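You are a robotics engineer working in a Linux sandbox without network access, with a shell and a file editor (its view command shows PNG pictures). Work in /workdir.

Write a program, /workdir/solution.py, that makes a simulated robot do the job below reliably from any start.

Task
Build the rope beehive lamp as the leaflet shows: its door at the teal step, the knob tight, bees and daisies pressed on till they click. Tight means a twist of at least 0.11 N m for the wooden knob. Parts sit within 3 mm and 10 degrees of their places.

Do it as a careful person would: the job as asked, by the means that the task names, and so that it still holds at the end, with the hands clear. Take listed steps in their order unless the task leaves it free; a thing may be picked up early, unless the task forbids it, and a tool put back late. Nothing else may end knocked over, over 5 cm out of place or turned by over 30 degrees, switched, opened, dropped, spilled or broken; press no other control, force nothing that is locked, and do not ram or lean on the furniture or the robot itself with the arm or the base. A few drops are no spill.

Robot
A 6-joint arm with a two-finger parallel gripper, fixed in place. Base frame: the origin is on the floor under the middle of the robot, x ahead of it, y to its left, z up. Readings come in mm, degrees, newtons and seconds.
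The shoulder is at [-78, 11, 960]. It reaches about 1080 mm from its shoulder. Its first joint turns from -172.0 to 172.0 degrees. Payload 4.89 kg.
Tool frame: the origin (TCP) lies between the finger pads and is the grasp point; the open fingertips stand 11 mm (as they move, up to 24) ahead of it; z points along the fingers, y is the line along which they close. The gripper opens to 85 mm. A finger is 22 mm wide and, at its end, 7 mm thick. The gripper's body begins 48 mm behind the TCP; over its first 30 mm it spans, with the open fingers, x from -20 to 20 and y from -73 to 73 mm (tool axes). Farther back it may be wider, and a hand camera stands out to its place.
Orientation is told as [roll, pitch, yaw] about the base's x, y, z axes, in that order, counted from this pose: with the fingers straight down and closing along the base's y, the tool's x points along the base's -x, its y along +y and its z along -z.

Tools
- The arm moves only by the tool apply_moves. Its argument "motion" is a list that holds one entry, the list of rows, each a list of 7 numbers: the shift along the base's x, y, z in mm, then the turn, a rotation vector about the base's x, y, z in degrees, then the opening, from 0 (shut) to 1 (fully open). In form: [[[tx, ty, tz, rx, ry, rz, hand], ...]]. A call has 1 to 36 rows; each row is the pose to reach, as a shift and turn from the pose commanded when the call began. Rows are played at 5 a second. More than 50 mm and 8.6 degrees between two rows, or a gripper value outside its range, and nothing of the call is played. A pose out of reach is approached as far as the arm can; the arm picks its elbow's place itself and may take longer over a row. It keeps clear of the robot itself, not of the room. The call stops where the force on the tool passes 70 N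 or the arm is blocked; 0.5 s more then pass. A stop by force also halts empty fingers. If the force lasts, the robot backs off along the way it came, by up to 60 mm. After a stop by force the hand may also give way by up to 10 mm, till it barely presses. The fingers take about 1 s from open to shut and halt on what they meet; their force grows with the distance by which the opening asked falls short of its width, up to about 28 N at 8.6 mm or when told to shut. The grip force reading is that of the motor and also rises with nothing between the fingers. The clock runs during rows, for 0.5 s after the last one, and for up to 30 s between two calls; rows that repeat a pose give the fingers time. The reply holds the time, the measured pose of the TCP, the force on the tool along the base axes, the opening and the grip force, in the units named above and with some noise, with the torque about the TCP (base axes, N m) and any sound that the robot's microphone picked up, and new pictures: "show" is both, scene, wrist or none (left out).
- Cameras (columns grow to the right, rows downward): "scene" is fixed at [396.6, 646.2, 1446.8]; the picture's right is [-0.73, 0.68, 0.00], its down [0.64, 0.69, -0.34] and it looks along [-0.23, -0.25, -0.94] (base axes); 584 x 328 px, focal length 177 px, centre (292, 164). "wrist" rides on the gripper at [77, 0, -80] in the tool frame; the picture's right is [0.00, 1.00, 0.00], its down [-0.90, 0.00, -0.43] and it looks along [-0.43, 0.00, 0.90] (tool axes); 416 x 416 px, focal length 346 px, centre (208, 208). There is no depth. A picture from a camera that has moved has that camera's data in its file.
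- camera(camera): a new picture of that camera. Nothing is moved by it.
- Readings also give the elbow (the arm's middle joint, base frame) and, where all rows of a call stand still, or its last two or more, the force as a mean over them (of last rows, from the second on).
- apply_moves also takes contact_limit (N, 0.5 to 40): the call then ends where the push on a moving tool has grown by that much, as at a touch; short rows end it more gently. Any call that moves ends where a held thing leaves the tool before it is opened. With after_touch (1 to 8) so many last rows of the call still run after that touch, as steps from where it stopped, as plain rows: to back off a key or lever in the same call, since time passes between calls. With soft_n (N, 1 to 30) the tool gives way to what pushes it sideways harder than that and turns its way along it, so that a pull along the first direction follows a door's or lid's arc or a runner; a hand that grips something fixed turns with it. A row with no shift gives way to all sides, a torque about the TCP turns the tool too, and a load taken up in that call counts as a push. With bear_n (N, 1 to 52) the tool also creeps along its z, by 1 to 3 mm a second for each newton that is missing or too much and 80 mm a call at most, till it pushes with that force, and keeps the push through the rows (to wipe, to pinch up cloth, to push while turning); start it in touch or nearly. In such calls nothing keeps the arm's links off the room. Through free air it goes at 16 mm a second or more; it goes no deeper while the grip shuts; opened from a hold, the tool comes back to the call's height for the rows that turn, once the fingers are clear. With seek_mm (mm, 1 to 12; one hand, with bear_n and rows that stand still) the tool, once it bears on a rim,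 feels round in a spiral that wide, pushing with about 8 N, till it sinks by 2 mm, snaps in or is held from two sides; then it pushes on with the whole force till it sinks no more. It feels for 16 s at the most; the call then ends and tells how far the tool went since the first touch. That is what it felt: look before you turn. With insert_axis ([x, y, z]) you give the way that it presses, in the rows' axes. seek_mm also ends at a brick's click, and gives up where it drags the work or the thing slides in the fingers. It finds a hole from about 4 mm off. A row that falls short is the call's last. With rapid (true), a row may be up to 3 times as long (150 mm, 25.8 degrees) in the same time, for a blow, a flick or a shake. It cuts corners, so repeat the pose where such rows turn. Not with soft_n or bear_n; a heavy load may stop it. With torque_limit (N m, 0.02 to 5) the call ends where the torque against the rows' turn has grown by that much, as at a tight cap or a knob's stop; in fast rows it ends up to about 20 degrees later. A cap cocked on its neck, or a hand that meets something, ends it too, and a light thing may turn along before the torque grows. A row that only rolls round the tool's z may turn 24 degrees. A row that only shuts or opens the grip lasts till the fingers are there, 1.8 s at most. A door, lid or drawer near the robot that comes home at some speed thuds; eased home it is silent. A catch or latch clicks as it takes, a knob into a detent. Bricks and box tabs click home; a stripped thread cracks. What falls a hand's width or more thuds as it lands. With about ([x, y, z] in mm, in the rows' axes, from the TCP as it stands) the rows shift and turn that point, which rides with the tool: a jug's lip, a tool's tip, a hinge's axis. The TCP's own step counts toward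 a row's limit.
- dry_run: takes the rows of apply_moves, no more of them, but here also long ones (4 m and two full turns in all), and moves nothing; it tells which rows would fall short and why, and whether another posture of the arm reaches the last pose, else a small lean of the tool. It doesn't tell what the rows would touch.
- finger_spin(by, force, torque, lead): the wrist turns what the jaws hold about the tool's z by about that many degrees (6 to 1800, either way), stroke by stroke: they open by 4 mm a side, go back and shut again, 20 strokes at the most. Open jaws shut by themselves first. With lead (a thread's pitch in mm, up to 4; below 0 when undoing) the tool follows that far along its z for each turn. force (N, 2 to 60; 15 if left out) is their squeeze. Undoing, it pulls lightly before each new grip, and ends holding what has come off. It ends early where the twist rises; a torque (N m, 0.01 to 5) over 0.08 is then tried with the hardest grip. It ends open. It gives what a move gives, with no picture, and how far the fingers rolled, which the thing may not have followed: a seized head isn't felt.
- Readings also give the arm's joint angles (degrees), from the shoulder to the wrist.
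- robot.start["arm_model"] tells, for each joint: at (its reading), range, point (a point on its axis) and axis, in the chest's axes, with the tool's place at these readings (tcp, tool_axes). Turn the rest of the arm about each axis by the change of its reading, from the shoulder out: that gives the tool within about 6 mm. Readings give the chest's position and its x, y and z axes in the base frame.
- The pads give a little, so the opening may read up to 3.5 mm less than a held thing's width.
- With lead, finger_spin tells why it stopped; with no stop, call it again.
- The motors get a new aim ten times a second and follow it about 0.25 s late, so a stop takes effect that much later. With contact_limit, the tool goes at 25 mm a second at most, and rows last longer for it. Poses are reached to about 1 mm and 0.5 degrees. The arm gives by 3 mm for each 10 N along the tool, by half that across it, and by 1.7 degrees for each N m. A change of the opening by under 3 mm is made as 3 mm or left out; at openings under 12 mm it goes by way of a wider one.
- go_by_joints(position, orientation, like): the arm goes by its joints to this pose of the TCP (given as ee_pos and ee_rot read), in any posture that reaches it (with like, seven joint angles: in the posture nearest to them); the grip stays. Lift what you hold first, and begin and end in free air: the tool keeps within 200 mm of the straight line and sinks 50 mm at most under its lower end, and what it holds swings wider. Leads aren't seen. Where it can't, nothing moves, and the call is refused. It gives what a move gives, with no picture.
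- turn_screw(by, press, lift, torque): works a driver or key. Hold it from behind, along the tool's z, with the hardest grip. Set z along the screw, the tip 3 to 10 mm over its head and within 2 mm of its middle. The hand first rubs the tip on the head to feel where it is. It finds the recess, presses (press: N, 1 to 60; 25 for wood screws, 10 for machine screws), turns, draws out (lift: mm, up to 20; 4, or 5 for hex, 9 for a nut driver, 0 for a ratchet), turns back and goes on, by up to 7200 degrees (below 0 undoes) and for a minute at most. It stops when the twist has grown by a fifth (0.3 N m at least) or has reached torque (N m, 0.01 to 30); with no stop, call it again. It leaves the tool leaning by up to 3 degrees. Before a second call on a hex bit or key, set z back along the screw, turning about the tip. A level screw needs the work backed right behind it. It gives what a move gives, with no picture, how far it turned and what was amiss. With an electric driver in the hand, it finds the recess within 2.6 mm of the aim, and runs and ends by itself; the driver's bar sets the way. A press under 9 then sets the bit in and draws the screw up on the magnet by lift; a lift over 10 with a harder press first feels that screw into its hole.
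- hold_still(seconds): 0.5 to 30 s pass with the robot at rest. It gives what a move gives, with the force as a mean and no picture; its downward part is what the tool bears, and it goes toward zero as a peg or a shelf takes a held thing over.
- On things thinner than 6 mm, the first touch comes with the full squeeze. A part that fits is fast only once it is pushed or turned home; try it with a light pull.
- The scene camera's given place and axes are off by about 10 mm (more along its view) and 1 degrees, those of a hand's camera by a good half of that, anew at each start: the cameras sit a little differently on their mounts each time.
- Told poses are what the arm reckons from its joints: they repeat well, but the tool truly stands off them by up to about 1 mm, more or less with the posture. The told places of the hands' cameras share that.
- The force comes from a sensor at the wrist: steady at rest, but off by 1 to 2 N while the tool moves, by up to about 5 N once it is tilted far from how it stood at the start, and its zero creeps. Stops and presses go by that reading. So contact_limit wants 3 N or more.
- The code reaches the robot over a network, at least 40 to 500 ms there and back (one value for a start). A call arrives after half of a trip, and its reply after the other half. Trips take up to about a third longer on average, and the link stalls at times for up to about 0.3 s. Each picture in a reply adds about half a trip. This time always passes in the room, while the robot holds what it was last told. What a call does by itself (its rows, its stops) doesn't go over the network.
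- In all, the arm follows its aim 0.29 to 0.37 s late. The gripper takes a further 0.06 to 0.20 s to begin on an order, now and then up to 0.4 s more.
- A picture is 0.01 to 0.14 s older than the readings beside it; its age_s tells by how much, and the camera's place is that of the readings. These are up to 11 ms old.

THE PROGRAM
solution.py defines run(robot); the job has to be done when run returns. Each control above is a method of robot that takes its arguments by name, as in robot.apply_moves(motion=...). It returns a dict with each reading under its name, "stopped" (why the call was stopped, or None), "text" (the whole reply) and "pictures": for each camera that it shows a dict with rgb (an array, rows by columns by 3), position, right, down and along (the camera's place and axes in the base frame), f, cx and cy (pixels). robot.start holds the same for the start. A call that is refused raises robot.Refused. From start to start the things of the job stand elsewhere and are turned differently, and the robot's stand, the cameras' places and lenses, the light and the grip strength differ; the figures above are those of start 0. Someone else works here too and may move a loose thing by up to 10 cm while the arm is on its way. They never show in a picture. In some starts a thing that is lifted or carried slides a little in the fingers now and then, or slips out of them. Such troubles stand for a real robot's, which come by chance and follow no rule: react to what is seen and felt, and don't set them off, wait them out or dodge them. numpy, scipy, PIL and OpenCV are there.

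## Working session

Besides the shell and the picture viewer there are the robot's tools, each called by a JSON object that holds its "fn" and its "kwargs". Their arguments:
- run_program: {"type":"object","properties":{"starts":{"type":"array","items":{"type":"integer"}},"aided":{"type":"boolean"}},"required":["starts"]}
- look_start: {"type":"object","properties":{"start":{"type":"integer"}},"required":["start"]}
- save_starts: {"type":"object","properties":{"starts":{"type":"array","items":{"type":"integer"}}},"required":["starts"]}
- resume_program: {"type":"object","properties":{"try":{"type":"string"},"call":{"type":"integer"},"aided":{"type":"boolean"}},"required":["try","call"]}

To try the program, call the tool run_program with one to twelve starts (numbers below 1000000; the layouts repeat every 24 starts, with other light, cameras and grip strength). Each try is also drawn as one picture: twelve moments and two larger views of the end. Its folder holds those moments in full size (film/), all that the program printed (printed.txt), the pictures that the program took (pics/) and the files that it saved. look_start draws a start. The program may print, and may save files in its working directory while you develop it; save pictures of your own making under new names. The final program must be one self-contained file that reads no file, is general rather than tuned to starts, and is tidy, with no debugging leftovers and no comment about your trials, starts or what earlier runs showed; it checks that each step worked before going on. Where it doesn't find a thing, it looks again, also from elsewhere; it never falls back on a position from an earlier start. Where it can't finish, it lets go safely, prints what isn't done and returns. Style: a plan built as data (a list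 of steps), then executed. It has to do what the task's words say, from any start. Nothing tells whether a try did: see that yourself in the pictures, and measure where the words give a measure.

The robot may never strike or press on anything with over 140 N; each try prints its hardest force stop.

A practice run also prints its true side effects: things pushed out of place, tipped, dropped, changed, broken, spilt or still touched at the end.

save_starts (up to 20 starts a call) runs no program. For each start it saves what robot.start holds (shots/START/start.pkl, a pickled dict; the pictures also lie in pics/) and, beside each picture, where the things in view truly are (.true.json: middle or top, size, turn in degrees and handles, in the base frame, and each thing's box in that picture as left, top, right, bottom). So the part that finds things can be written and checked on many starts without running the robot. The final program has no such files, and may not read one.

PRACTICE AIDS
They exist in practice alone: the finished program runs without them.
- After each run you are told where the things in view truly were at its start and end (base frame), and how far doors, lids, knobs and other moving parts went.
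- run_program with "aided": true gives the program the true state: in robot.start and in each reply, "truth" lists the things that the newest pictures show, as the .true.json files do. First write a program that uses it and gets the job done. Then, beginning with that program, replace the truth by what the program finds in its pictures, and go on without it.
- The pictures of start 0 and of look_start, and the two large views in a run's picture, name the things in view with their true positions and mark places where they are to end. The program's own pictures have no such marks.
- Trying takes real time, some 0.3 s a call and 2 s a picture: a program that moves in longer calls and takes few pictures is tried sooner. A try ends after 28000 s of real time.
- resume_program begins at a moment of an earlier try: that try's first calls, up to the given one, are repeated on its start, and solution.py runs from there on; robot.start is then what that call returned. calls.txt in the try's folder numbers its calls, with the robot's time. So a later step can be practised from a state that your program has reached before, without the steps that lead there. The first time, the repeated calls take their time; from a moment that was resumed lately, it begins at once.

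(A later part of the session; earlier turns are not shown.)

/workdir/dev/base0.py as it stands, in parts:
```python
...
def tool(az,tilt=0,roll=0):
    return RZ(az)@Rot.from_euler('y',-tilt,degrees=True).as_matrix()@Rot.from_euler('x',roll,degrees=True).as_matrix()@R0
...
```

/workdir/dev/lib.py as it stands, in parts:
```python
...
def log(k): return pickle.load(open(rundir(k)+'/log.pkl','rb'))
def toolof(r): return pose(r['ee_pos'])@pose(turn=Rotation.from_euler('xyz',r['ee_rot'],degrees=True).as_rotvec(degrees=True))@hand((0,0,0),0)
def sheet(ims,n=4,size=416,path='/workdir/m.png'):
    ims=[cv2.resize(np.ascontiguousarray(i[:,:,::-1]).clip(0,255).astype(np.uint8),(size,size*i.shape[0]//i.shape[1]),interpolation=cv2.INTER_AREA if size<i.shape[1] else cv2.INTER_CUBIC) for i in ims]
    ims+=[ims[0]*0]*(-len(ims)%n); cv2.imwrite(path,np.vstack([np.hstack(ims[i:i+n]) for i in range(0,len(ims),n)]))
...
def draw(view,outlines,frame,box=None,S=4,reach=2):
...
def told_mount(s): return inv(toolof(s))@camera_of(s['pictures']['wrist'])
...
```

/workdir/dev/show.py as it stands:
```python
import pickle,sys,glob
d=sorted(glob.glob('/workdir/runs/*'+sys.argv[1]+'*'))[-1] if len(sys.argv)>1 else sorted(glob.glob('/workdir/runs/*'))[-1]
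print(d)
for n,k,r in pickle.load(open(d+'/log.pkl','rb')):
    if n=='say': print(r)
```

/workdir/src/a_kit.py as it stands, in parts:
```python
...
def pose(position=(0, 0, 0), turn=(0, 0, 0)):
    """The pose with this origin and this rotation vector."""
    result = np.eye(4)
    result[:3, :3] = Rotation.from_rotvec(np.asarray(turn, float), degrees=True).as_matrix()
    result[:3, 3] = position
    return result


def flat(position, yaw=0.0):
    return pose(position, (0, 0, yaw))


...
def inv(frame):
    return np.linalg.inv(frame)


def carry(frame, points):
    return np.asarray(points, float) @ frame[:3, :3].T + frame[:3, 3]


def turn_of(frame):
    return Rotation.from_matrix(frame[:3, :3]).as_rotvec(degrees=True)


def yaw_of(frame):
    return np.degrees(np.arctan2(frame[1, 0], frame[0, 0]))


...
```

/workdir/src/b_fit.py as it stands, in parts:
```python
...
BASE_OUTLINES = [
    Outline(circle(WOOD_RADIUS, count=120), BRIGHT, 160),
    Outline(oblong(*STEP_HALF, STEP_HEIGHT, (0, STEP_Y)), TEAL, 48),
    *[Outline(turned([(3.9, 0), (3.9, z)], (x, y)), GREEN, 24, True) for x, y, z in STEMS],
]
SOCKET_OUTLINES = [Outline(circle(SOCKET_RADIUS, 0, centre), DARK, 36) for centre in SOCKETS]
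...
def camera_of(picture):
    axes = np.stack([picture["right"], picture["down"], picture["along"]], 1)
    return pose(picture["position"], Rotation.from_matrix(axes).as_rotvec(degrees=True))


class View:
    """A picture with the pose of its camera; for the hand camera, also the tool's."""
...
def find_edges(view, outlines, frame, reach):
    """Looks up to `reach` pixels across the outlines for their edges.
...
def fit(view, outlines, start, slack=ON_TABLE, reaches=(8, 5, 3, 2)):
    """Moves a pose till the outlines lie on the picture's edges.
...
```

```bash
cd /workdir; python3 dev/show.py 011_start2 | cut -c1-170 | grep -v scan; python3 dev/show.py 011_start1 | cut -c1-170 | grep -v scan | head -50
```

```text
/workdir/runs/011_start2
calib [ 0.23  4.47 16.29] [-0.49 -0.03 -0.42] [663.29 249.73 771.45] -89.80714989290752 0.3020958642160307
take rear tea light [454.46  89.1  739.45] 0 cost 41.9 lean 10 -110.0
  refit [ 0.23 -0.58 -0.  ] 7.56 0.96
  grip 24.8 [-0.74 -0.62 -0.  ] -34.65 0.55
  held [ 1.86 -0.31 -1.8 ] [-0.17  0.9   0.03] 0.35 24.4
TROUBLE rear tea light the tea light has shifted in the fingers
take rear tea light [455.02  87.68 739.45] 0 cost 41.9 lean 10 -110.0
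  refit [-0.95 -0.98 -0.  ] -0.68 0.62
  grip 24.4 [-0.59 -0.45 -0.  ] 2.55 0.35
TROUBLE rear tea light the fingers missed the tea light
take rear tea light [454.04  86.54 739.45] 0 cost 41.9 lean 10 -110.0
  refit [ 0.3 -0.5 -0. ] 3.96 0.59
  grip 24.0 [-0.55 -0.25 -0.  ] 32.43 0.44
TROUBLE rear tea light the fingers missed the tea light
/workdir/runs/011_start1
calib [13.9   3.45 -4.02] [ 0.17 -0.99  1.14] [399.12 681.69 771.47] -46.753667126683744 0.41122370477028813
take rear tea light [420.   405.64 739.47] 0 cost 41.7 lean 10 -110.0
  refit [-0.06  1.29 -0.  ] 0.33 0.96
  grip 27.5 [-1.69  3.06 -0.  ] 21.51 0.81
  held [ 0.6   0.15 -0.49] [-0.53  0.98  0.1 ] 0.68 27.5
  base [ 1.2  -2.87 -0.  ] -0.13 0.89
  lower 0 0 True [0.29 0.23 0.82] [ 1.1 -0.8  1.7] 
  base [0.65 0.01 0.  ] 0.01 0.83
  inspect [-0.28  0.08  0.41] [-0.3  -0.07 -2.89] 0.94 
take front tea light [158.79 738.88 739.47] 0 cost 35.8 lean 10 90.0
  refit [-1.25  1.51  0.  ] -6.52 0.96
  grip 26.4 [-2.9   1.95 -0.  ] 18.47 0.77
  held [ 0.42  0.19 -0.47] [-0.32  0.75  0.06] 0.78 26.4
  base [-4.72  2.37  0.  ] 0.22 0.84
  lower 0 0 True [-0.3   0.74  0.37] [-0.64 -0.4   3.87] 
  base [0.06 0.09 0.  ] -0.17 0.78
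  inspect [-0.17  0.2   1.03] [ 0.23 -0.16 -2.03] 0.96 
take left daisy [136.22 649.75 739.47] 15 cost 14.8 lean 0 51.0
  refit [0.14 2.73 0.  ] -0.15 0.89
  grip 14.4 [-1.09  3.46  0.  ] 1.27 0.60
  held [ 1.26  0.21 -1.69] [ 0.09 -0.67  2.51] 0.60 14.4
  base [ 2.86  0.4  -0.  ] -0.76 0.90
  lower 0 0 True [-0.28 -0.6   7.23] [ 0.  -0.2  0.3] 
  lower 1 0 True [-0.86 -1.01  6.12] [ 0.6 -0.5  0.3] 
  lower -1 0 True [0.61 0.9  7.92] [ 0.3 -0.3  0.5] 
  lower 0 1 True [-0.73  1.1   7.97] [ 0.4 -0.4 -0.2] 
  lower 0 -1 True [ 1.25 -0.77  7.82] [ 0.1 -0.1  0.3] 
  lower 2 0 True [-1.21 -1.09  6.02] [ 0.3 -0.5  0. ] 
  lower -2 0 True [0.71 0.62 7.93] [ 0.5 -0.5  0.2] 
TROUBLE left daisy the daisy does not go onto its seat
take left daisy [136.88 654.58 739.47] 16 cost 14.8 lean 0 51.0
  refit [0.95 3.11 0.  ] -0.20 0.90
  grip 14.7 [-0.99  3.46 -0.  ] -2.25 0.57
  held [ 1.44  0.36 -2.16] [ 0.59 -1.    0.58] 0.62 14.7
  base [-0.08 -0.36 -0.  ] -0.30 0.90
  lower 0 0 True [-0.33 -0.33  8.04] [-0.5  0.   0.5] 
  lower 1 0 True [-0.57 -1.54  6.38] [ 0.1 -0.3  0.3] 
  lower -1 0 True [1.2  1.66 8.64] [ 0.2 -0.7  0.1] 
  lower 0 1 True [-1.35  0.19  8.54] [ 0.5 -0.6  0.2] 
  lower 0 -1 True [ 1.4  -0.21  8.58] [ 0.2 -0.3  0.4] 
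  lower 2 0 True [-0.47 -1.52  4.14] [ 0.5 -0.3  0.4] 
  lower -2 0 True [0.76 1.31 8.34] [ 0.1 -0.3  0. ] 
TROUBLE left daisy the daisy does not go onto its seat
take left daisy [138.31 661.04 739.47] 14 cost 15.0 lean 0 51.0
  refit [0.82 2.5  0.  ] 0.02 0.84
  grip 14.7 [-0.88  3.33 -0.  ] -1.75 0.56
  held [ 1.21  0.5  -1.93] [-0.52 -1.74 -2.39] 0.65 14.7
  base [-0.46  0.52 -0.  ] 0.42 0.90
  lower 0 0 True [-0.23 -0.92  5.95] [-1.7 -2.2  0.9] 
```

View /workdir/runs/011_start2/film.png

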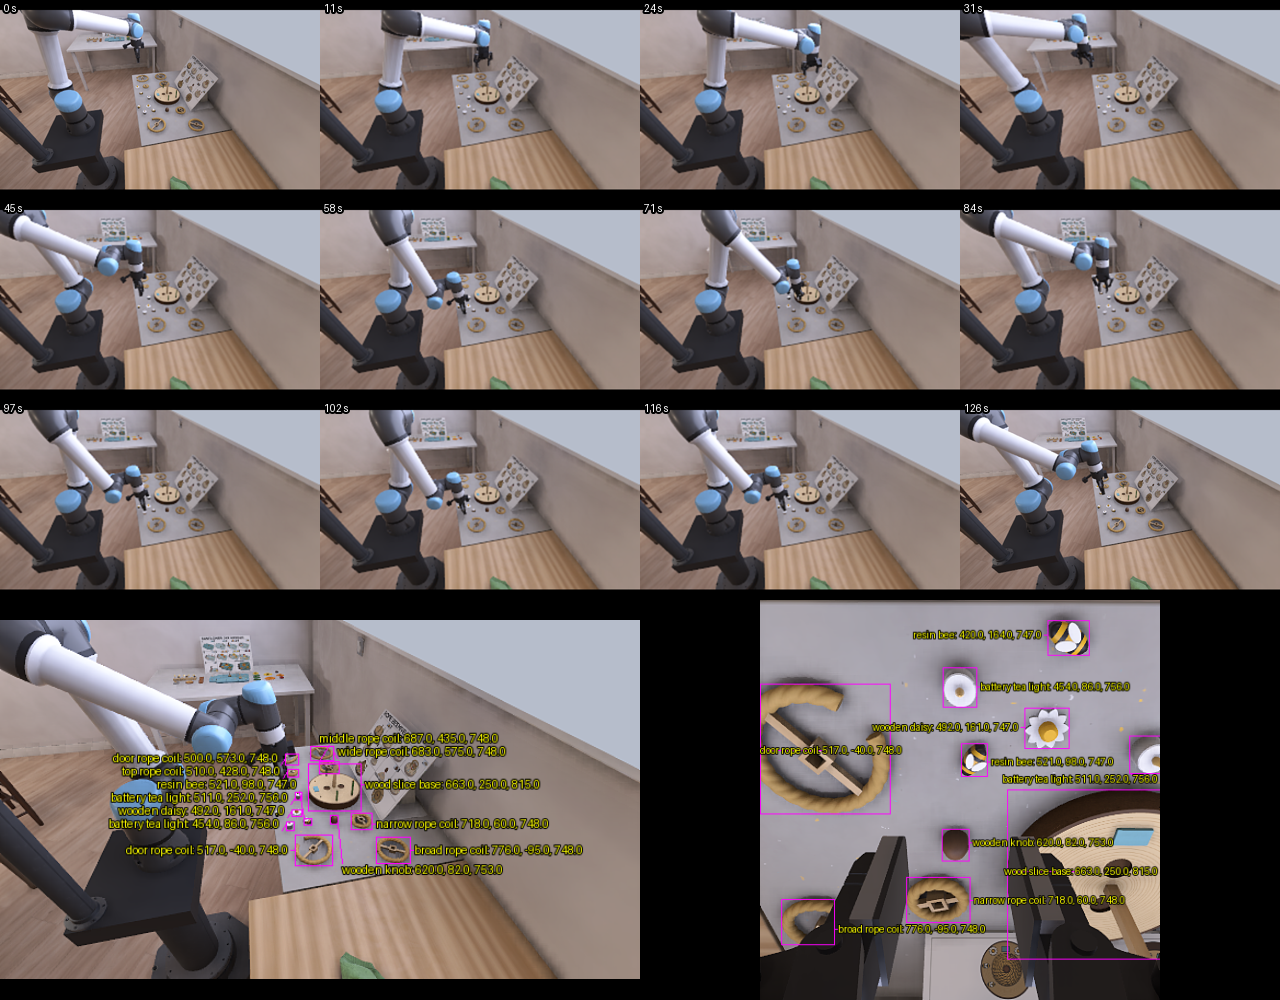

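```bash
cd /workdir && cat >> dev/lib.py <<'E'
def pics(L):
    out=[];last=None
    for i,(n,k,r) in enumerate(L):
        if n not in('say','note') and 'ee_pos' in r: last=r
        if n=='camera':
            nxt=[r2 for n2,k2,r2 in L[i+1:i+2] if n2=='say']
            out.append(dict(i=i,pic=r['pictures'][k['camera']],cam=k['camera'],tool=toolof(last),opening=last['opening'],truth=r.get('truth'),after=nxt[0] if nxt else ''))
    return out
def mount_of(L): return [r['mount'] for n,k,r in L if n=='note' and 'mount' in r][0]
E
cat > dev/t9.py <<'E'
import sys,time,json; sys.path.insert(0,'/workdir/dev'); sys.path.insert(0,'/workdir')
from lib import *
ims=[]
for key in ('011_start1','011_start2','011_start3','011_start4'):
    L=log(key); P=pics(L); print(key,[r for n,k,r in L if n=='say'][0])
    print('  grips',[(r['opening'],r['finger_force']) for n,k,r in L if n=='apply_moves' and k['motion'][0][0][6]==0 and len(k['motion'][0])==3 and abs(np.array(k['motion'])).max()<1e-6][:8])
    j=[i for i,p in enumerate(P) if p['after'].startswith('calib')][0]
    M=mount_of(L); b=[t for t in L[0][2]['truth'] if 'base' in t['name']][0]; B=flat((*b['centre'][:2],772),b['yaw'])
    for p in P[j-4:j+1]:
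        v=View(p['pic'],p['tool'],M,p['opening']); f,sh=fit(v,BASE_OUTLINES[:2]+SOCKET_OUTLINES,B,(30,30,30,2,2,10),(20,12,8,5,3,2)); d=inv(B)@f
        print('   ',d[:3,3],turn_of(d),'%.2f'%sh,p['pic']['f'],p['pic']['cx'],(inv(p['tool'])@camera_of(p['pic']))[:3,3])
        if key=='011_start1': ims.append(draw(v,BASE_OUTLINES+SOCKET_OUTLINES,f,box=(58,58,300),S=2))
sheet(ims,n=3,size=500)
E
python3 dev/t9.py
```

```text
011_start1 calib [13.9   3.45 -4.02] [ 0.17 -0.99  1.14] [399.12 681.69 771.47] -46.753667126683744 0.41122370477028813
  grips [(27.5, 30.1), (26.4, 30.2), (14.4, 29.8), (14.7, 29.7), (14.7, 30.1)]
    [ 0.55  0.99 -0.47] [-0.25 -0.27 -1.84] 0.99 346.2 208.0 [ 76.66   0.21 -80.24]
    [0.55 1.3  0.06] [ 0.36  0.35 -1.98] 0.94 346.2 208.0 [ 76.27   0.12 -80.21]
    [ 0.15  0.74 -0.57] [ 0.23 -0.38 -1.84] 0.93 346.2 208.0 [ 76.7   -0.08 -80.07]
    [ 0.12  0.98 -0.54] [-0.26  0.21 -1.77] 0.94 346.2 208.0 [ 76.5   -0.39 -80.17]
    [ 0.05  0.24 -0.57] [ 0.3  -0.03 -1.71] 0.99 346.2 208.0 [ 77.4   -0.34 -80.27]
011_start2 calib [ 0.23  4.47 16.29] [-0.49 -0.03 -0.42] [663.29 249.73 771.45] -89.80714989290752 0.3020958642160307
  grips [(24.8, 42.1), (24.4, 42.7), (24.0, 42.4)]
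    [-0.02  0.09 -0.79] [ 0.03 -0.13  0.14] 0.99 346.2 208.0 [ 76.39  -0.25 -80.3 ]
    [ 0.12  0.19 -0.42] [-0.02 -0.01  0.09] 0.93 346.2 208.0 [ 76.61  -0.21 -80.27]
    [-0.05  0.17 -0.74] [-0.02 -0.02  0.26] 0.93 346.2 208.0 [ 77.21  -0.6  -80.6 ]
    [-0.05  0.37 -0.52] [ 0.04 -0.04  0.17] 0.94 346.2 208.0 [ 77.2   -0.36 -80.67]
    [ 0.17  0.02 -0.85] [-0.09  0.03  0.27] 1.00 346.2 208.0 [ 77.21  -0.16 -80.4 ]
011_start3 calib [ 9.23  7.27 -2.01] [ 0.19 -0.2   0.13] [713.35 249.81 774.15] -90.64433296012437 0.3546567735329503
  grips [(27.4, 32.9), (27.4, 32.5), (14.8, 33.2), (14.8, 32.4)]
    [0.29 0.16 2.29] [-0.14 -0.01 -0.73] 0.99 346.2 208.0 [ 77.42   0.01 -80.2 ]
    [-0.03 -0.12  2.48] [ 0.01  0.17 -0.79] 0.93 346.2 208.0 [ 76.96   0.4  -80.41]
    [-0.16  0.49  2.17] [ 0.01 -0.09 -0.65] 0.93 346.2 208.0 [ 76.83   0.68 -80.47]
    [0.43 0.14 2.38] [-0.16  0.03 -0.59] 0.95 346.2 208.0 [ 76.23   0.53 -80.33]
    [-0.14  0.26  2.34] [ 0.11 -0.14 -0.5 ] 1.00 346.2 208.0 [ 76.26   0.03 -80.63]
011_start4 calib [  2.7    1.15 -22.62] [-0.14 -0.06  0.5 ] [663.23 249.74 770.62] -90.33619280786671 0.4955492785742965
  grips [(27.2, 38.3), (27.2, 39.2), (14.8, 38.3), (14.8, 38.7), (14.8, 38.7), (14.5, 38.9), (21.9, 38.8), (21.9, 39.1)]
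    [ 0.27 -0.6  -1.6 ] [ 0.05 -0.26 -0.27] 0.99 346.2 208.0 [ 72.82  -0.37 -71.47]
    [ 0.89 -0.13 -1.2 ] [ 0.05  0.04 -0.31] 0.93 346.2 208.0 [ 72.84   0.01 -71.21]
    [ 0.38 -0.01 -1.56] [ 0.1   0.02 -0.29] 0.93 346.2 208.0 [ 72.75   0.28 -71.17]
    [-0.2   0.74 -1.22] [-0.07  0.18 -0.09] 0.96 346.2 208.0 [ 72.7    0.44 -71.25]
    [-0.13  0.33 -1.56] [-0.14  0.07 -0.21] 0.99 346.2 208.0 [ 72.34   0.57 -71.23]
```

View /workdir/m.png

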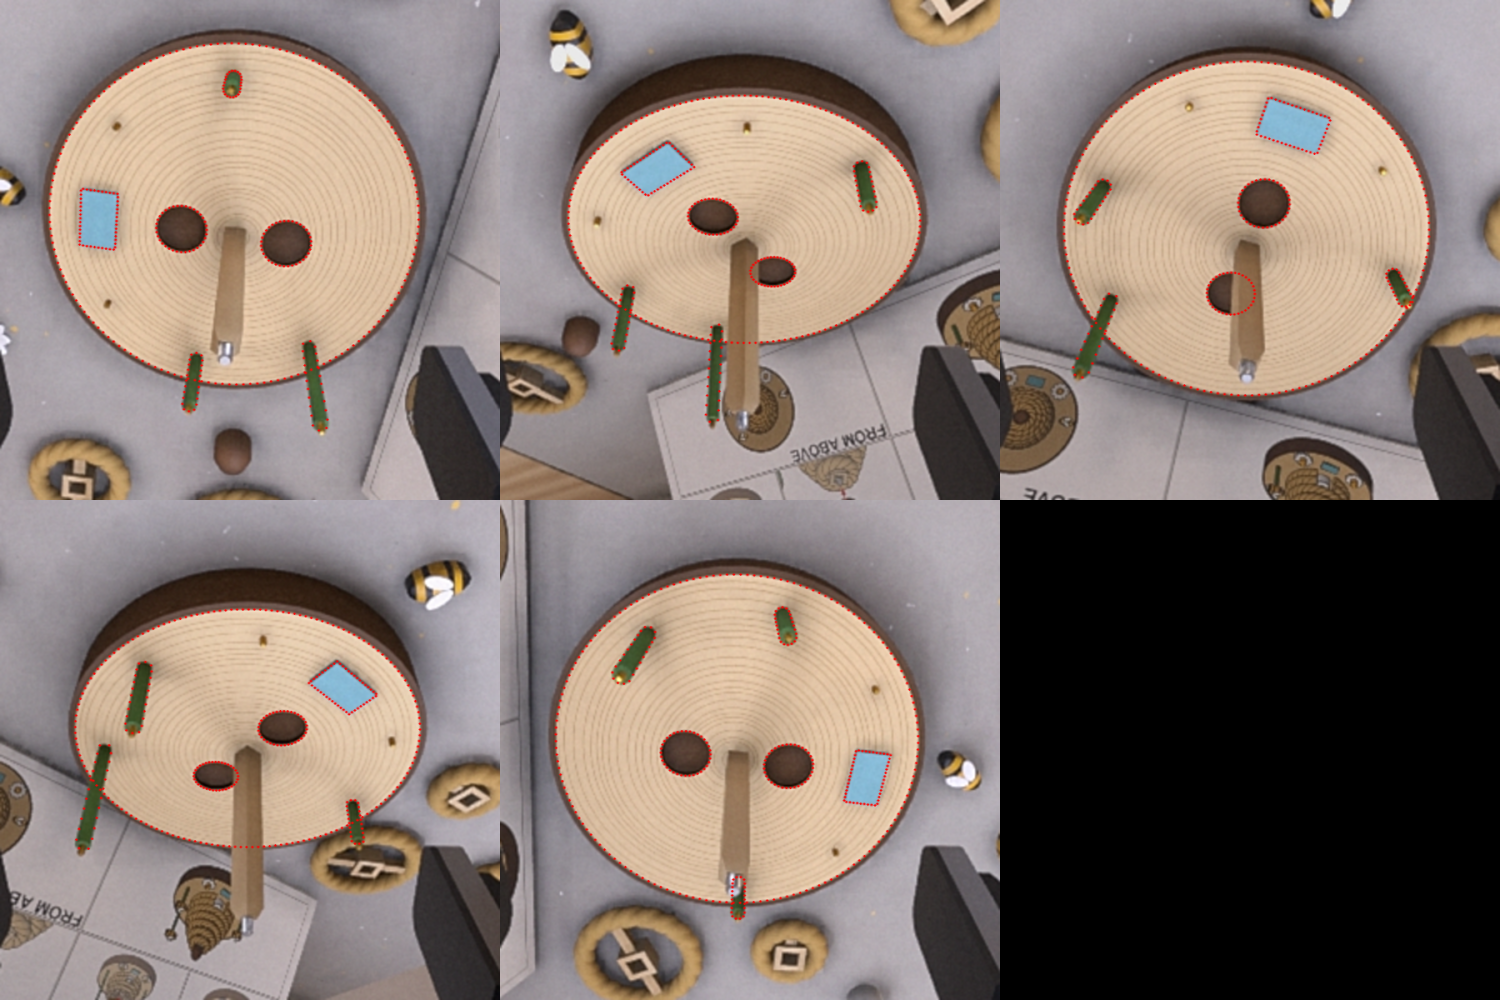

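```bash
cd /workdir && cat > dev/t10.py <<'E'
import sys,time,json; sys.path.insert(0,'/workdir/dev'); sys.path.insert(0,'/workdir')
from lib import *
for key in sys.argv[1:]:
    L=log(key); P=pics(L); M=mount_of(L); M0=told_mount(L[0][2])
    b=[t for t in L[0][2]['truth'] if 'base' in t['name']][0]; B=flat((*b['centre'][:2],772),b['yaw'])
    end=[i for i,p in enumerate(P) if p['after'].startswith('  held')][0]
    O=BASE_OUTLINES+SOCKET_OUTLINES; S_=[]
    for p in P[1:end+1]:
        if p['cam']!='wrist': continue
        v=View(p['pic'],p['tool'],M,p['opening']); f,sh=fit(v,O,B,(30,30,30,2,2,10),(20,12,8,5,3,2))
        e=find_edges(v,O,f,2)
        if sh>.7 and e[3]>100: S_.append((v,*e[:3]))
    for name,free in (('rigid',[]),('f',[10]),('f,c,k',[10,11,12,13])):
        def res(x):
            y=np.zeros(14); y[:10]=x[:10]; y[free]=x[10:]; o=[]
            for v,pts,ed,nr in S_:
                l=carry(inv(v.tool@M0@pose(y[:3],y[3:6]))@flat(y[6:9],y[9]),pts); s=l[:,:2]/l[:,2:]
                px=v.centre+y[11:13]+v.focal*(1+y[10]/100)*s*(1+y[13]/100*(s**2).sum(1,keepdims=True)); o.append(((px-ed)*nr).sum(1))
            return np.concatenate(o)
        r=least_squares(res,np.r_[np.zeros(6),B[:3,3],yaw_of(B),np.zeros(len(free))],loss='soft_l1',f_scale=.5)
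        print(key,len(S_),name,r.x[:6],r.x[6:9]-B[:3,3],'%.2f'%(r.x[9]-yaw_of(B)),r.x[10:],'med %.3f'%np.median(abs(r.fun)))
E
python3 dev/t10.py 011_start1 011_start2 011_start3 011_start4
```

```text
011_start1 12 rigid [ 7.9   2.77 -4.99  0.1  -0.01 -0.37] [0.53 0.01 0.31] 0.02 [] med 0.210
011_start1 12 f [ 7.92  2.97 -5.88  0.13 -0.02 -0.36] [0.58 0.03 0.24] 0.01 [0.33] med 0.199
011_start1 12 f,c,k [ 8.    2.93 -5.74  0.23  0.09 -0.36] [0.6  0.02 0.25] -0.01 [ 0.28  0.82 -0.69  0.06] med 0.195
011_start2 12 rigid [ 1.1   5.14 16.07 -0.4  -0.2  -0.22] [ 0.19 -0.06 -0.12] -0.04 [] med 0.206
011_start2 12 f [ 1.12  5.06 15.41 -0.41 -0.2  -0.22] [ 0.2  -0.06 -0.14] -0.04 [0.21] med 0.207
011_start2 12 f,c,k [ 0.93  5.09 15.48 -0.42 -0.26 -0.21] [ 0.19 -0.06 -0.15] -0.03 [ 0.16 -0.59  0.1   0.2 ] med 0.205
011_start3 13 rigid [ 6.77  5.55 -0.7   0.06  0.24 -0.34] [ 0.22 -0.03  0.82] -0.02 [] med 0.159
011_start3 13 f [ 6.76  5.49 -0.48  0.05  0.24 -0.34] [ 0.21 -0.02  0.84] -0.01 [-0.08] med 0.156
011_start3 13 f,c,k [ 6.75  5.46 -0.38  0.06  0.19 -0.34] [ 0.22 -0.01  0.87] -0.00 [-0.06 -0.33 -0.1  -0.31] med 0.157
011_start4 11 rigid [  3.22   2.4  -24.04  -0.02  -0.08   0.24] [-0.16  0.    0.1 ] -0.00 [] med 0.175
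011_start4 11 f [  3.22   2.38 -24.29  -0.02  -0.08   0.24] [-0.16  0.    0.09] -0.00 [0.08] med 0.175
011_start4 11 f,c,k [  3.16   2.47 -25.19  -0.17  -0.1    0.24] [-0.17 -0.    0.05] 0.00 [ 0.34 -0.21  1.02 -0.09] med 0.172
```

```bash
cd /workdir && python3 dev/show.py 011_start4 | cut -c1-150 | grep -v scan | sed -n 14,200p | sed 's/heard: snap//g'
```

```text
  held [ 0.66 -0.05 -0.28] [ 0.21  3.57 -0.02] 0.70 27.2
  base [ 0.56  0.5  -0.  ] -0.07 0.89
  lower 0 0 True [0.   0.03 0.99] [0.1 0.  1. ] 
  base [ 0.12  0.63 -0.  ] 0.09 0.88
  inspect [ 0.04  0.02 -0.14] [0.53 0.15 2.04] 0.95 
take left daisy [499.09  36.86 738.62] -7 cost 14.4 lean 0 51.0
  refit [0.9  0.27 0.  ] -0.54 0.87
  grip 14.8 [ 0.25 -0.26 -0.  ] 1.70 0.53
  held [ 1.34  0.   -2.1 ] [ 0.29 -1.85 -1.06] 0.55 14.8
  base [ 0.37 -1.13  0.  ] -0.74 0.93
  lower 0 0 True [-0.11 -0.48  6.49] [ 0.  -0.1  0.7] 
  lower 1 0 True [-0.5  -0.69  5.89] [-0.2 -0.7  0.4] 
  lower -1 0 True [0.54 0.94 7.89] [-0.2  0.2  0.7] 
  lower 0 1 True [-0.96  0.63  7.89] [ 0.5 -0.1  0.8] 
  lower 0 -1 True [ 0.19 -1.16  5.89] [0.7 0.1 0.4] 
  lower 2 0 True [-0.29 -1.44  2.18] [-0.5 -0.5 -0.9] 
  base [-0.14  0.15 -0.  ] 0.33 0.87
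  inspect [ 0.2  -0.33 -0.15] [ 0.14 -0.07 -2.33] 0.88 
take right daisy [457.74 434.06 738.62] 30 cost 13.3 lean 0 489.0
  refit [-0.82  1.06  0.  ] -0.17 0.93
  grip 14.8 [-0.34 -0.18 -0.  ] -0.40 0.55
  held [ 1.    0.24 -1.89] [-1.25 -3.28  0.49] 0.54 14.8
  base [-0.28  1.13 -0.  ] 0.03 0.88
  lower 0 0 True [-0.4   0.37  8.84] [0.  0.  0.9] 
  lower 1 0 True [ 0.69 -0.94  7.14] [0.5 0.3 0.9] 
  lower -1 0 True [-0.53  0.69  8.71] [ 0.4 -0.7  0.4] 
  lower 0 1 True [-1.   -0.24  8.64] [0.5 0.9 0.5] 
  lower 0 -1 True [ 0.35 -0.27  8.14] [-0.1  0.5  0.3] 
  lower 2 0 True [ 1.28 -1.07  7.04] [-0.1  0.4  0.2] 
  lower -2 0 True [-0.68  1.47  8.93] [0.6 0.6 0.5] 
TROUBLE right daisy the daisy does not go onto its seat
take right daisy [454.17 433.66 738.62] -7 cost 13.5 lean 0 489.0
  refit [-0.88  0.63  0.  ] -0.02 0.88
  grip 14.8 [-0.58 -0.14 -0.  ] -0.46 0.56
  held [ 0.63  0.17 -1.42] [-0.71 -2.08 -2.86] 0.59 14.8
  base [-0.28 -0.18 -0.  ] 0.34 0.93
  lower 0 0 True [ 0.33 -0.52  6.12] [0.  0.  0.6] 
  lower 1 0 True [ 0.83 -0.58  3.94] [-0.7  0.7  1.7] 
  lower -1 0 True [-0.87  0.43  8.14] [ 0.6 -0.1  0.5] 
  lower 0 1 True [-0.18 -0.13  6.92] [-0.2 -0.2  0.9] 
  lower 0 -1 True [ 0.22 -0.23  6.62] [-0.2  0.   0.4] 
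  lower 2 0 True [ 1.12 -0.81  3.64] [-0.1  0.4  2.3] 
  lower -2 0 True [-0.57  0.62  7.94] [-0.2 -0.2  0.4] 
TROUBLE right daisy the daisy does not go onto its seat
take right daisy [452.   434.66 738.62] 26 cost 13.2 lean 0 489.0
  refit [0.7  0.45 0.  ] 0.06 0.90
  grip 14.5 [-0.37 -0.15  0.  ] 1.06 0.60
  held [ 0.62 -0.03 -1.5 ] [ 0.16 -3.37  1.61] 0.57 14.5
  base [ 0.23  0.11 -0.  ] 0.17 0.93
  lower 0 0 True [-0.01 -0.54  3.09] [-0.1  0.1  1.7] 
  press 2.60 [-2.6 -2.2  5. ] 
  press 1.80 [-5.2 -1.9  6.9] 
  base [ 0.12 -0.14  0.  ] -0.64 0.98
  inspect [0.37 0.1  0.44] [0.07 0.32 1.68] 0.91 
take door coil (layer 1) [ 572.92 -170.43  738.62] -52 cost 7.1 lean 0 180.0
  refit [-0.15 -0.18  0.  ] -0.01 0.94
  grip 21.9 [-0.3   0.39  0.  ] -0.41 0.68
  held [ 0.21 -0.03 -0.2 ] [-0.39 -0.13  0.07] 0.76 21.9
  base [-0.03 -1.13  0.  ] 0.43 0.93
  lower 0 0 False [ 0.01  0.67 41.62] [0.1  0.2  0.03] 
  base [-0.6   0.17 -0.  ] -0.16 0.93
  inspect [ 0.11  0.05 -0.75] [-0.1   0.08  0.23] 0.76 
take door coil (layer 2) [507.95 566.49 738.62] -77 cost 8.5 lean 0 0.0
  refit [-0.47 -1.07 -0.  ] 0.40 0.91
  grip 21.9 [-0.56 -0.38  0.  ] -0.56 0.66
  held [ 0.21 -0.01 -0.14] [ 0.11  0.16 -0.06] 0.73 21.9
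  base [ 0.49  0.32 -0.  ] 0.15 0.94
  lower 0 0 False [-0.63  0.05 25.52] [ 0.3   0.51 -0.06] 
  base [-0.09  0.08 -0.  ] -0.05 0.94
  inspect [-0.03  0.04  0.25] [-0.03 -0.    0.41] 0.73 
take wide coil (layer 3) [698.33 574.21 738.62] 105 cost 9.2 lean 0 180.0
  refit [ 1.08  0.83 -0.  ] -0.17 0.94
  grip 21.9 [-0.36  0.4  -0.  ] -0.36 0.77
  held [0.18 0.18 0.  ] [0.21 0.12 0.  ] 0.74 21.9
  base [-0.1   0.21 -0.  ] 0.40 0.94
  lower 0 0 False [-0.06  0.55 11.72] [ 0.16  0.19 -0.07] 
  base [-0.09 -0.41 -0.  ] -0.39 0.94
  inspect [ 0.25  0.41 -0.5 ] [-0.45  0.32  0.83] 0.70 
take broad coil (layer 4) [756.04 -78.3  738.62] 76 cost 15.2 lean 0 180.0
  refit [-0.43  0.77 -0.  ] -0.16 0.98
  grip 21.9 [-0.45 -0.26 -0.  ] 0.06 0.80
  held [ 0.16 -0.12 -0.15] [0.34 0.07 0.47] 0.76 21.9
  base [ 0.45 -0.   -0.  ] 0.29 0.93
  lower 0 0 True [-0.35  0.37  0.12] [0.6 1.1 0.7] 
  base [-0.49  0.18 -0.  ] -0.23 0.91
  inspect [0.28 0.03 0.59] [0.08 0.47 0.44] 0.67 
take middle coil (layer 5) [712.86 434.76 738.62] -60 cost 20.0 lean 0 180.0
  refit [-1.01 -0.23 -0.  ] 0.31 0.94
  grip 21.9 [ 0.38 -0.34 -0.  ] -0.83 0.72
  held [ 0.26  0.04 -0.26] [0.6  0.04 0.02] 0.76 21.9
  base [-0.22  0.18 -0.  ] 0.16 0.96
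  lower 0 0 True [0.12 0.13 0.62] [0.4 0.6 0.9] 
  base [-0.06 -0.19  0.  ] -0.15 0.93
  inspect [0.38 0.27 2.03] [-0.23  0.45  0.97] 0.66 
take narrow coil (layer 6) [603.71  42.57 738.62] 127 cost 14.4 lean 0 465.0
  refit [-0.02  0.13  0.  ] 0.13 0.98
  grip 75.1 [-0.47  0.65 -0.  ] -0.33 0.80
  held [ 0.11  0.14 -4.23] [-0.49  0.37 -0.69] 0.74 75.1
  base [ 0.76 -0.05 -0.  ] -0.00 0.87
  lower 0 0 True [-0.08 -0.16  3.4 ] [0.5 0.  1.2] 
  lower 1 0 True [ 0.13 -0.42  3.51] [-0.3  1.   0.7] 
  lower -1 0 True [-0.29 -0.05 26.4 ] [ 0.2  0.6 -0.3] 
  lower 0 1 True [-0.9  -0.05  3.6 ] [-0.1  0.6  1.1] 
  lower 0 -1 True [0.2  0.11 3.8 ] [0.4 0.5 0.9] 
  lower 2 0 True [ 0.16 -0.82 26.  ] [ 0.8  0.3 -0.2] 
  lower -2 0 True [-0.31  0.31 26.9 ] [-0.2  0.8  0.8] 
TROUBLE narrow coil (layer 6) the narrow coil does not go onto its seat
take narrow coil (layer 6) [603.1   41.11 738.62] -53 cost 14.3 lean 0 105.0
  refit [0.77 0.04 0.  ] -0.09 0.99
  grip 75.1 [ 0.48 -0.61 -0.  ] -0.69 0.82
  held [-0.26  0.1   0.28] [-0.27 -0.18 -0.28] 0.77 75.1
  base [-0.46  0.23 -0.  ] -0.15 0.88
  lower 0 0 True [-0.02 -0.06  0.28] [0.1 0.4 1.5] 
  base [ 0.39 -0.04 -0.  ] 0.13 0.89
  inspect [-0.13 -0.28  1.25] [ 0.6  -0.01 -0.34] 0.73 
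take top coil (layer 7) [593.03 434.2  738.62] -115 cost 24.1 lean 0 105.0
  refit [-0.68 -0.84  0.  ] -0.31 0.99
  grip 55.9 [ 0.27  0.22 -0.  ] -0.12 0.85
  held [-1.    0.58  1.97] [-6.41 -0.88 -4.69] 0.20 59.2
TROUBLE top coil (layer 7) the top coil has shifted in the fingers
```

```bash
cd /workdir && cat > dev/t11.py <<'E'
import sys,time,json; sys.path.insert(0,'/workdir/dev'); sys.path.insert(0,'/workdir')
from lib import *
L=log('011_start4'); P=pics(L); ims=[]
H=[j for j,p in enumerate(P) if p['after'].startswith('  held')]
for j in (H[2],H[-3],H[-1]):
    for p in (P[j-1],P[j]):
        ims.append(p['pic']['rgb'])
        print([ (t['name'],(inv(p['tool'])@[*t['centre'],1])[:3].round(1),t['tilt']) for t in p['truth'] if np.linalg.norm(t['centre']-p['tool'][:3,3])<30])
sheet(ims,n=2,size=416)
E
python3 dev/t11.py
```

```text
[('wooden daisy', array([-0.4,  0.3, 19.2]), 0)]
[('wooden daisy', array([ 0.2, -0.2, 19.4]), 0)]
[('narrow rope coil', array([-0.2,  0. ,  7.7]), 0)]
[('narrow rope coil', array([ 0.3, -0.1,  3.2]), 0)]
[('top rope coil', array([-0.7,  0.1, 12.5]), 0)]
[('top rope coil', array([  0.7,  -0.4, -28. ]), 3)]
```

View /workdir/m.png

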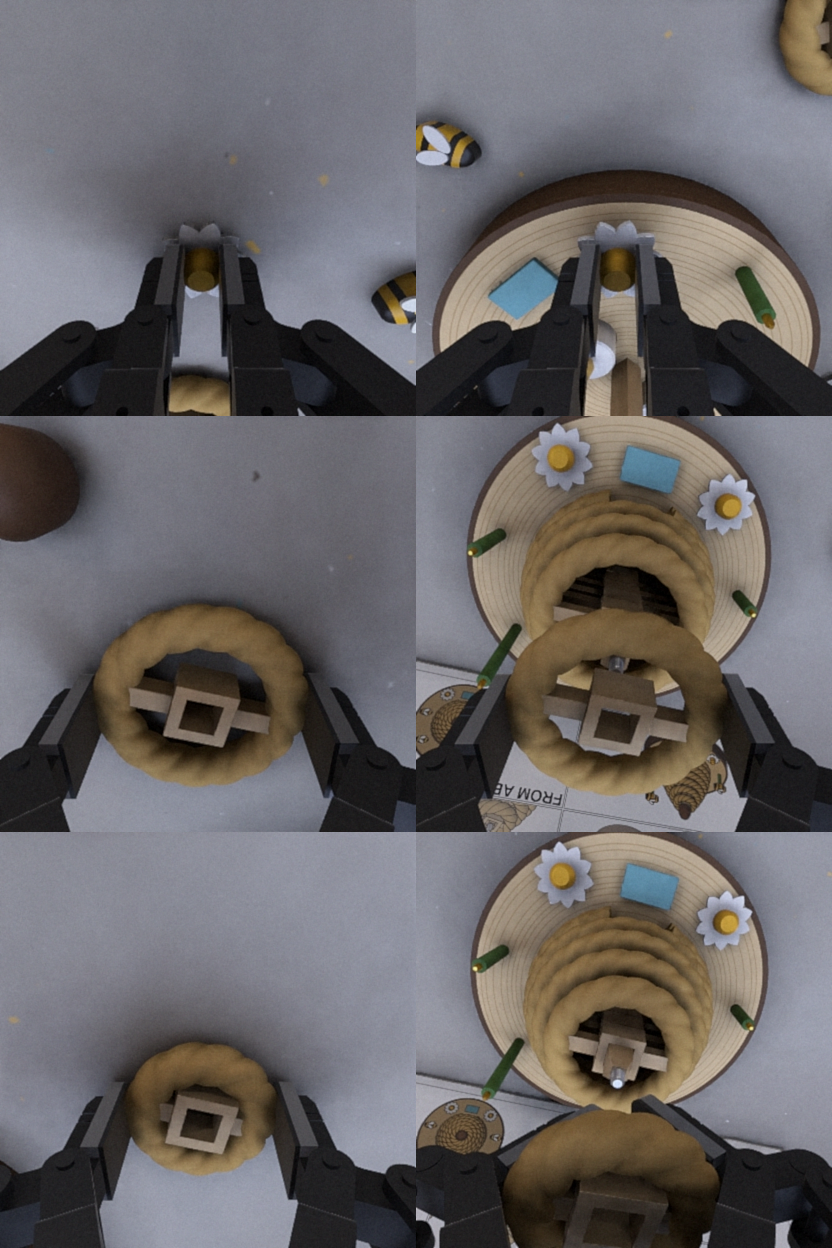

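```bash
cd /workdir && cat > dev/t12.py <<'E'
import sys,time,json; sys.path.insert(0,'/workdir/dev'); sys.path.insert(0,'/workdir')
from lib import *
L=log('011_start4'); P=pics(L); ims=[]
H=[j for j,p in enumerate(P) if p['after'].startswith('  held')]
for j in (H[-3],H[-2],H[-1]):
    for n,k,r in L[P[j-1]['i']-2:P[j]['i']+1]:
        if n=='apply_moves': 
            m=np.array(k['motion'][0]); print(len(m),r['t'],r['ee_pos'],r['contact_force'],r['opening'],r['finger_force'],r['stopped'],'dz',m[:,2].round().astype(int).tolist())
    print()
print(L[P[H[-1]]['i']-1][2]['text'])
E
python3 dev/t12.py
```

```text
9 490.1 [603.9, 42.8, 755.5] [-0.2, 0.1, 1.4] 85.2 0.1 None dz [-4, -7, -11, -15, -19, -22, -26, -26, -26]
3 491.7 [603.9, 42.8, 755.7] [0.3, 0.5, 0.8] 75.1 37.2 None dz [0, 0, 0]
17 495.9 [663.2, 251.2, 916.2] [-0.2, 0.9, -0.3] 75.1 37.6 None dz [35, 46, 56, 67, 95, 95, 106, 122, 122, 161, 161, 161, 161, 161, 161, 161, 161]

9 570.2 [603.9, 40.5, 755.0] [0.4, 0.5, 0.6] 84.0 0.0 None dz [-4, -7, -11, -15, -19, -22, -26, -26, -26]
3 571.9 [603.9, 40.5, 755.4] [0.0, 0.3, 1.3] 75.1 37.8 None dz [0, 0, 0]
17 576.1 [663.2, 250.3, 916.2] [0.4, 0.1, 0.5] 75.1 38.3 None dz [35, 46, 56, 67, 95, 95, 106, 122, 122, 161, 161, 161, 161, 161, 161, 161, 161]

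9 598.4 [592.2, 435.0, 760.2] [0.6, 0.2, 0.0] 72.1 0.0 None dz [-4, -7, -11, -15, -19, -22, -26, -26, -26]
3 600.3 [592.3, 435.0, 760.5] [0.7, 0.3, 0.0] 55.9 37.8 None dz [0, 0, 0]
17 604.5 [662.6, 250.6, 922.0] [-0.1, 0.9, -0.2] 59.2 18.9 None dz [35, 46, 56, 67, 80, 100, 120, 137, 139, 161, 161, 161, 161, 161, 161, 161, 161]

t: 604.5
ee_pos: [662.6, 250.6, 922.0]
ee_rot: [0.1, -0.1, 14.9]
contact_force: [-0.1, 0.9, -0.2]
mean force: [0.07, 0.41, -0.12]
wrist_torque: [-0.12, -0.03, -0.02]
opening: 59.2
finger_force: 18.9
joint angles: [10.7, 26.3, 0.0, 90.6, 117.0, 89.9, -4.2]
elbow: [244.0, 41.9, 1340.9]
joints allow a turn about the tool's z of: [180.0, -170.0]
chest position: [0.1, -0.1, 960.1]
chest axes: [[1.0, 0.0, 0.0], [0.0, 1.0, 0.0], [0.0, 0.0, 1.0]]
```

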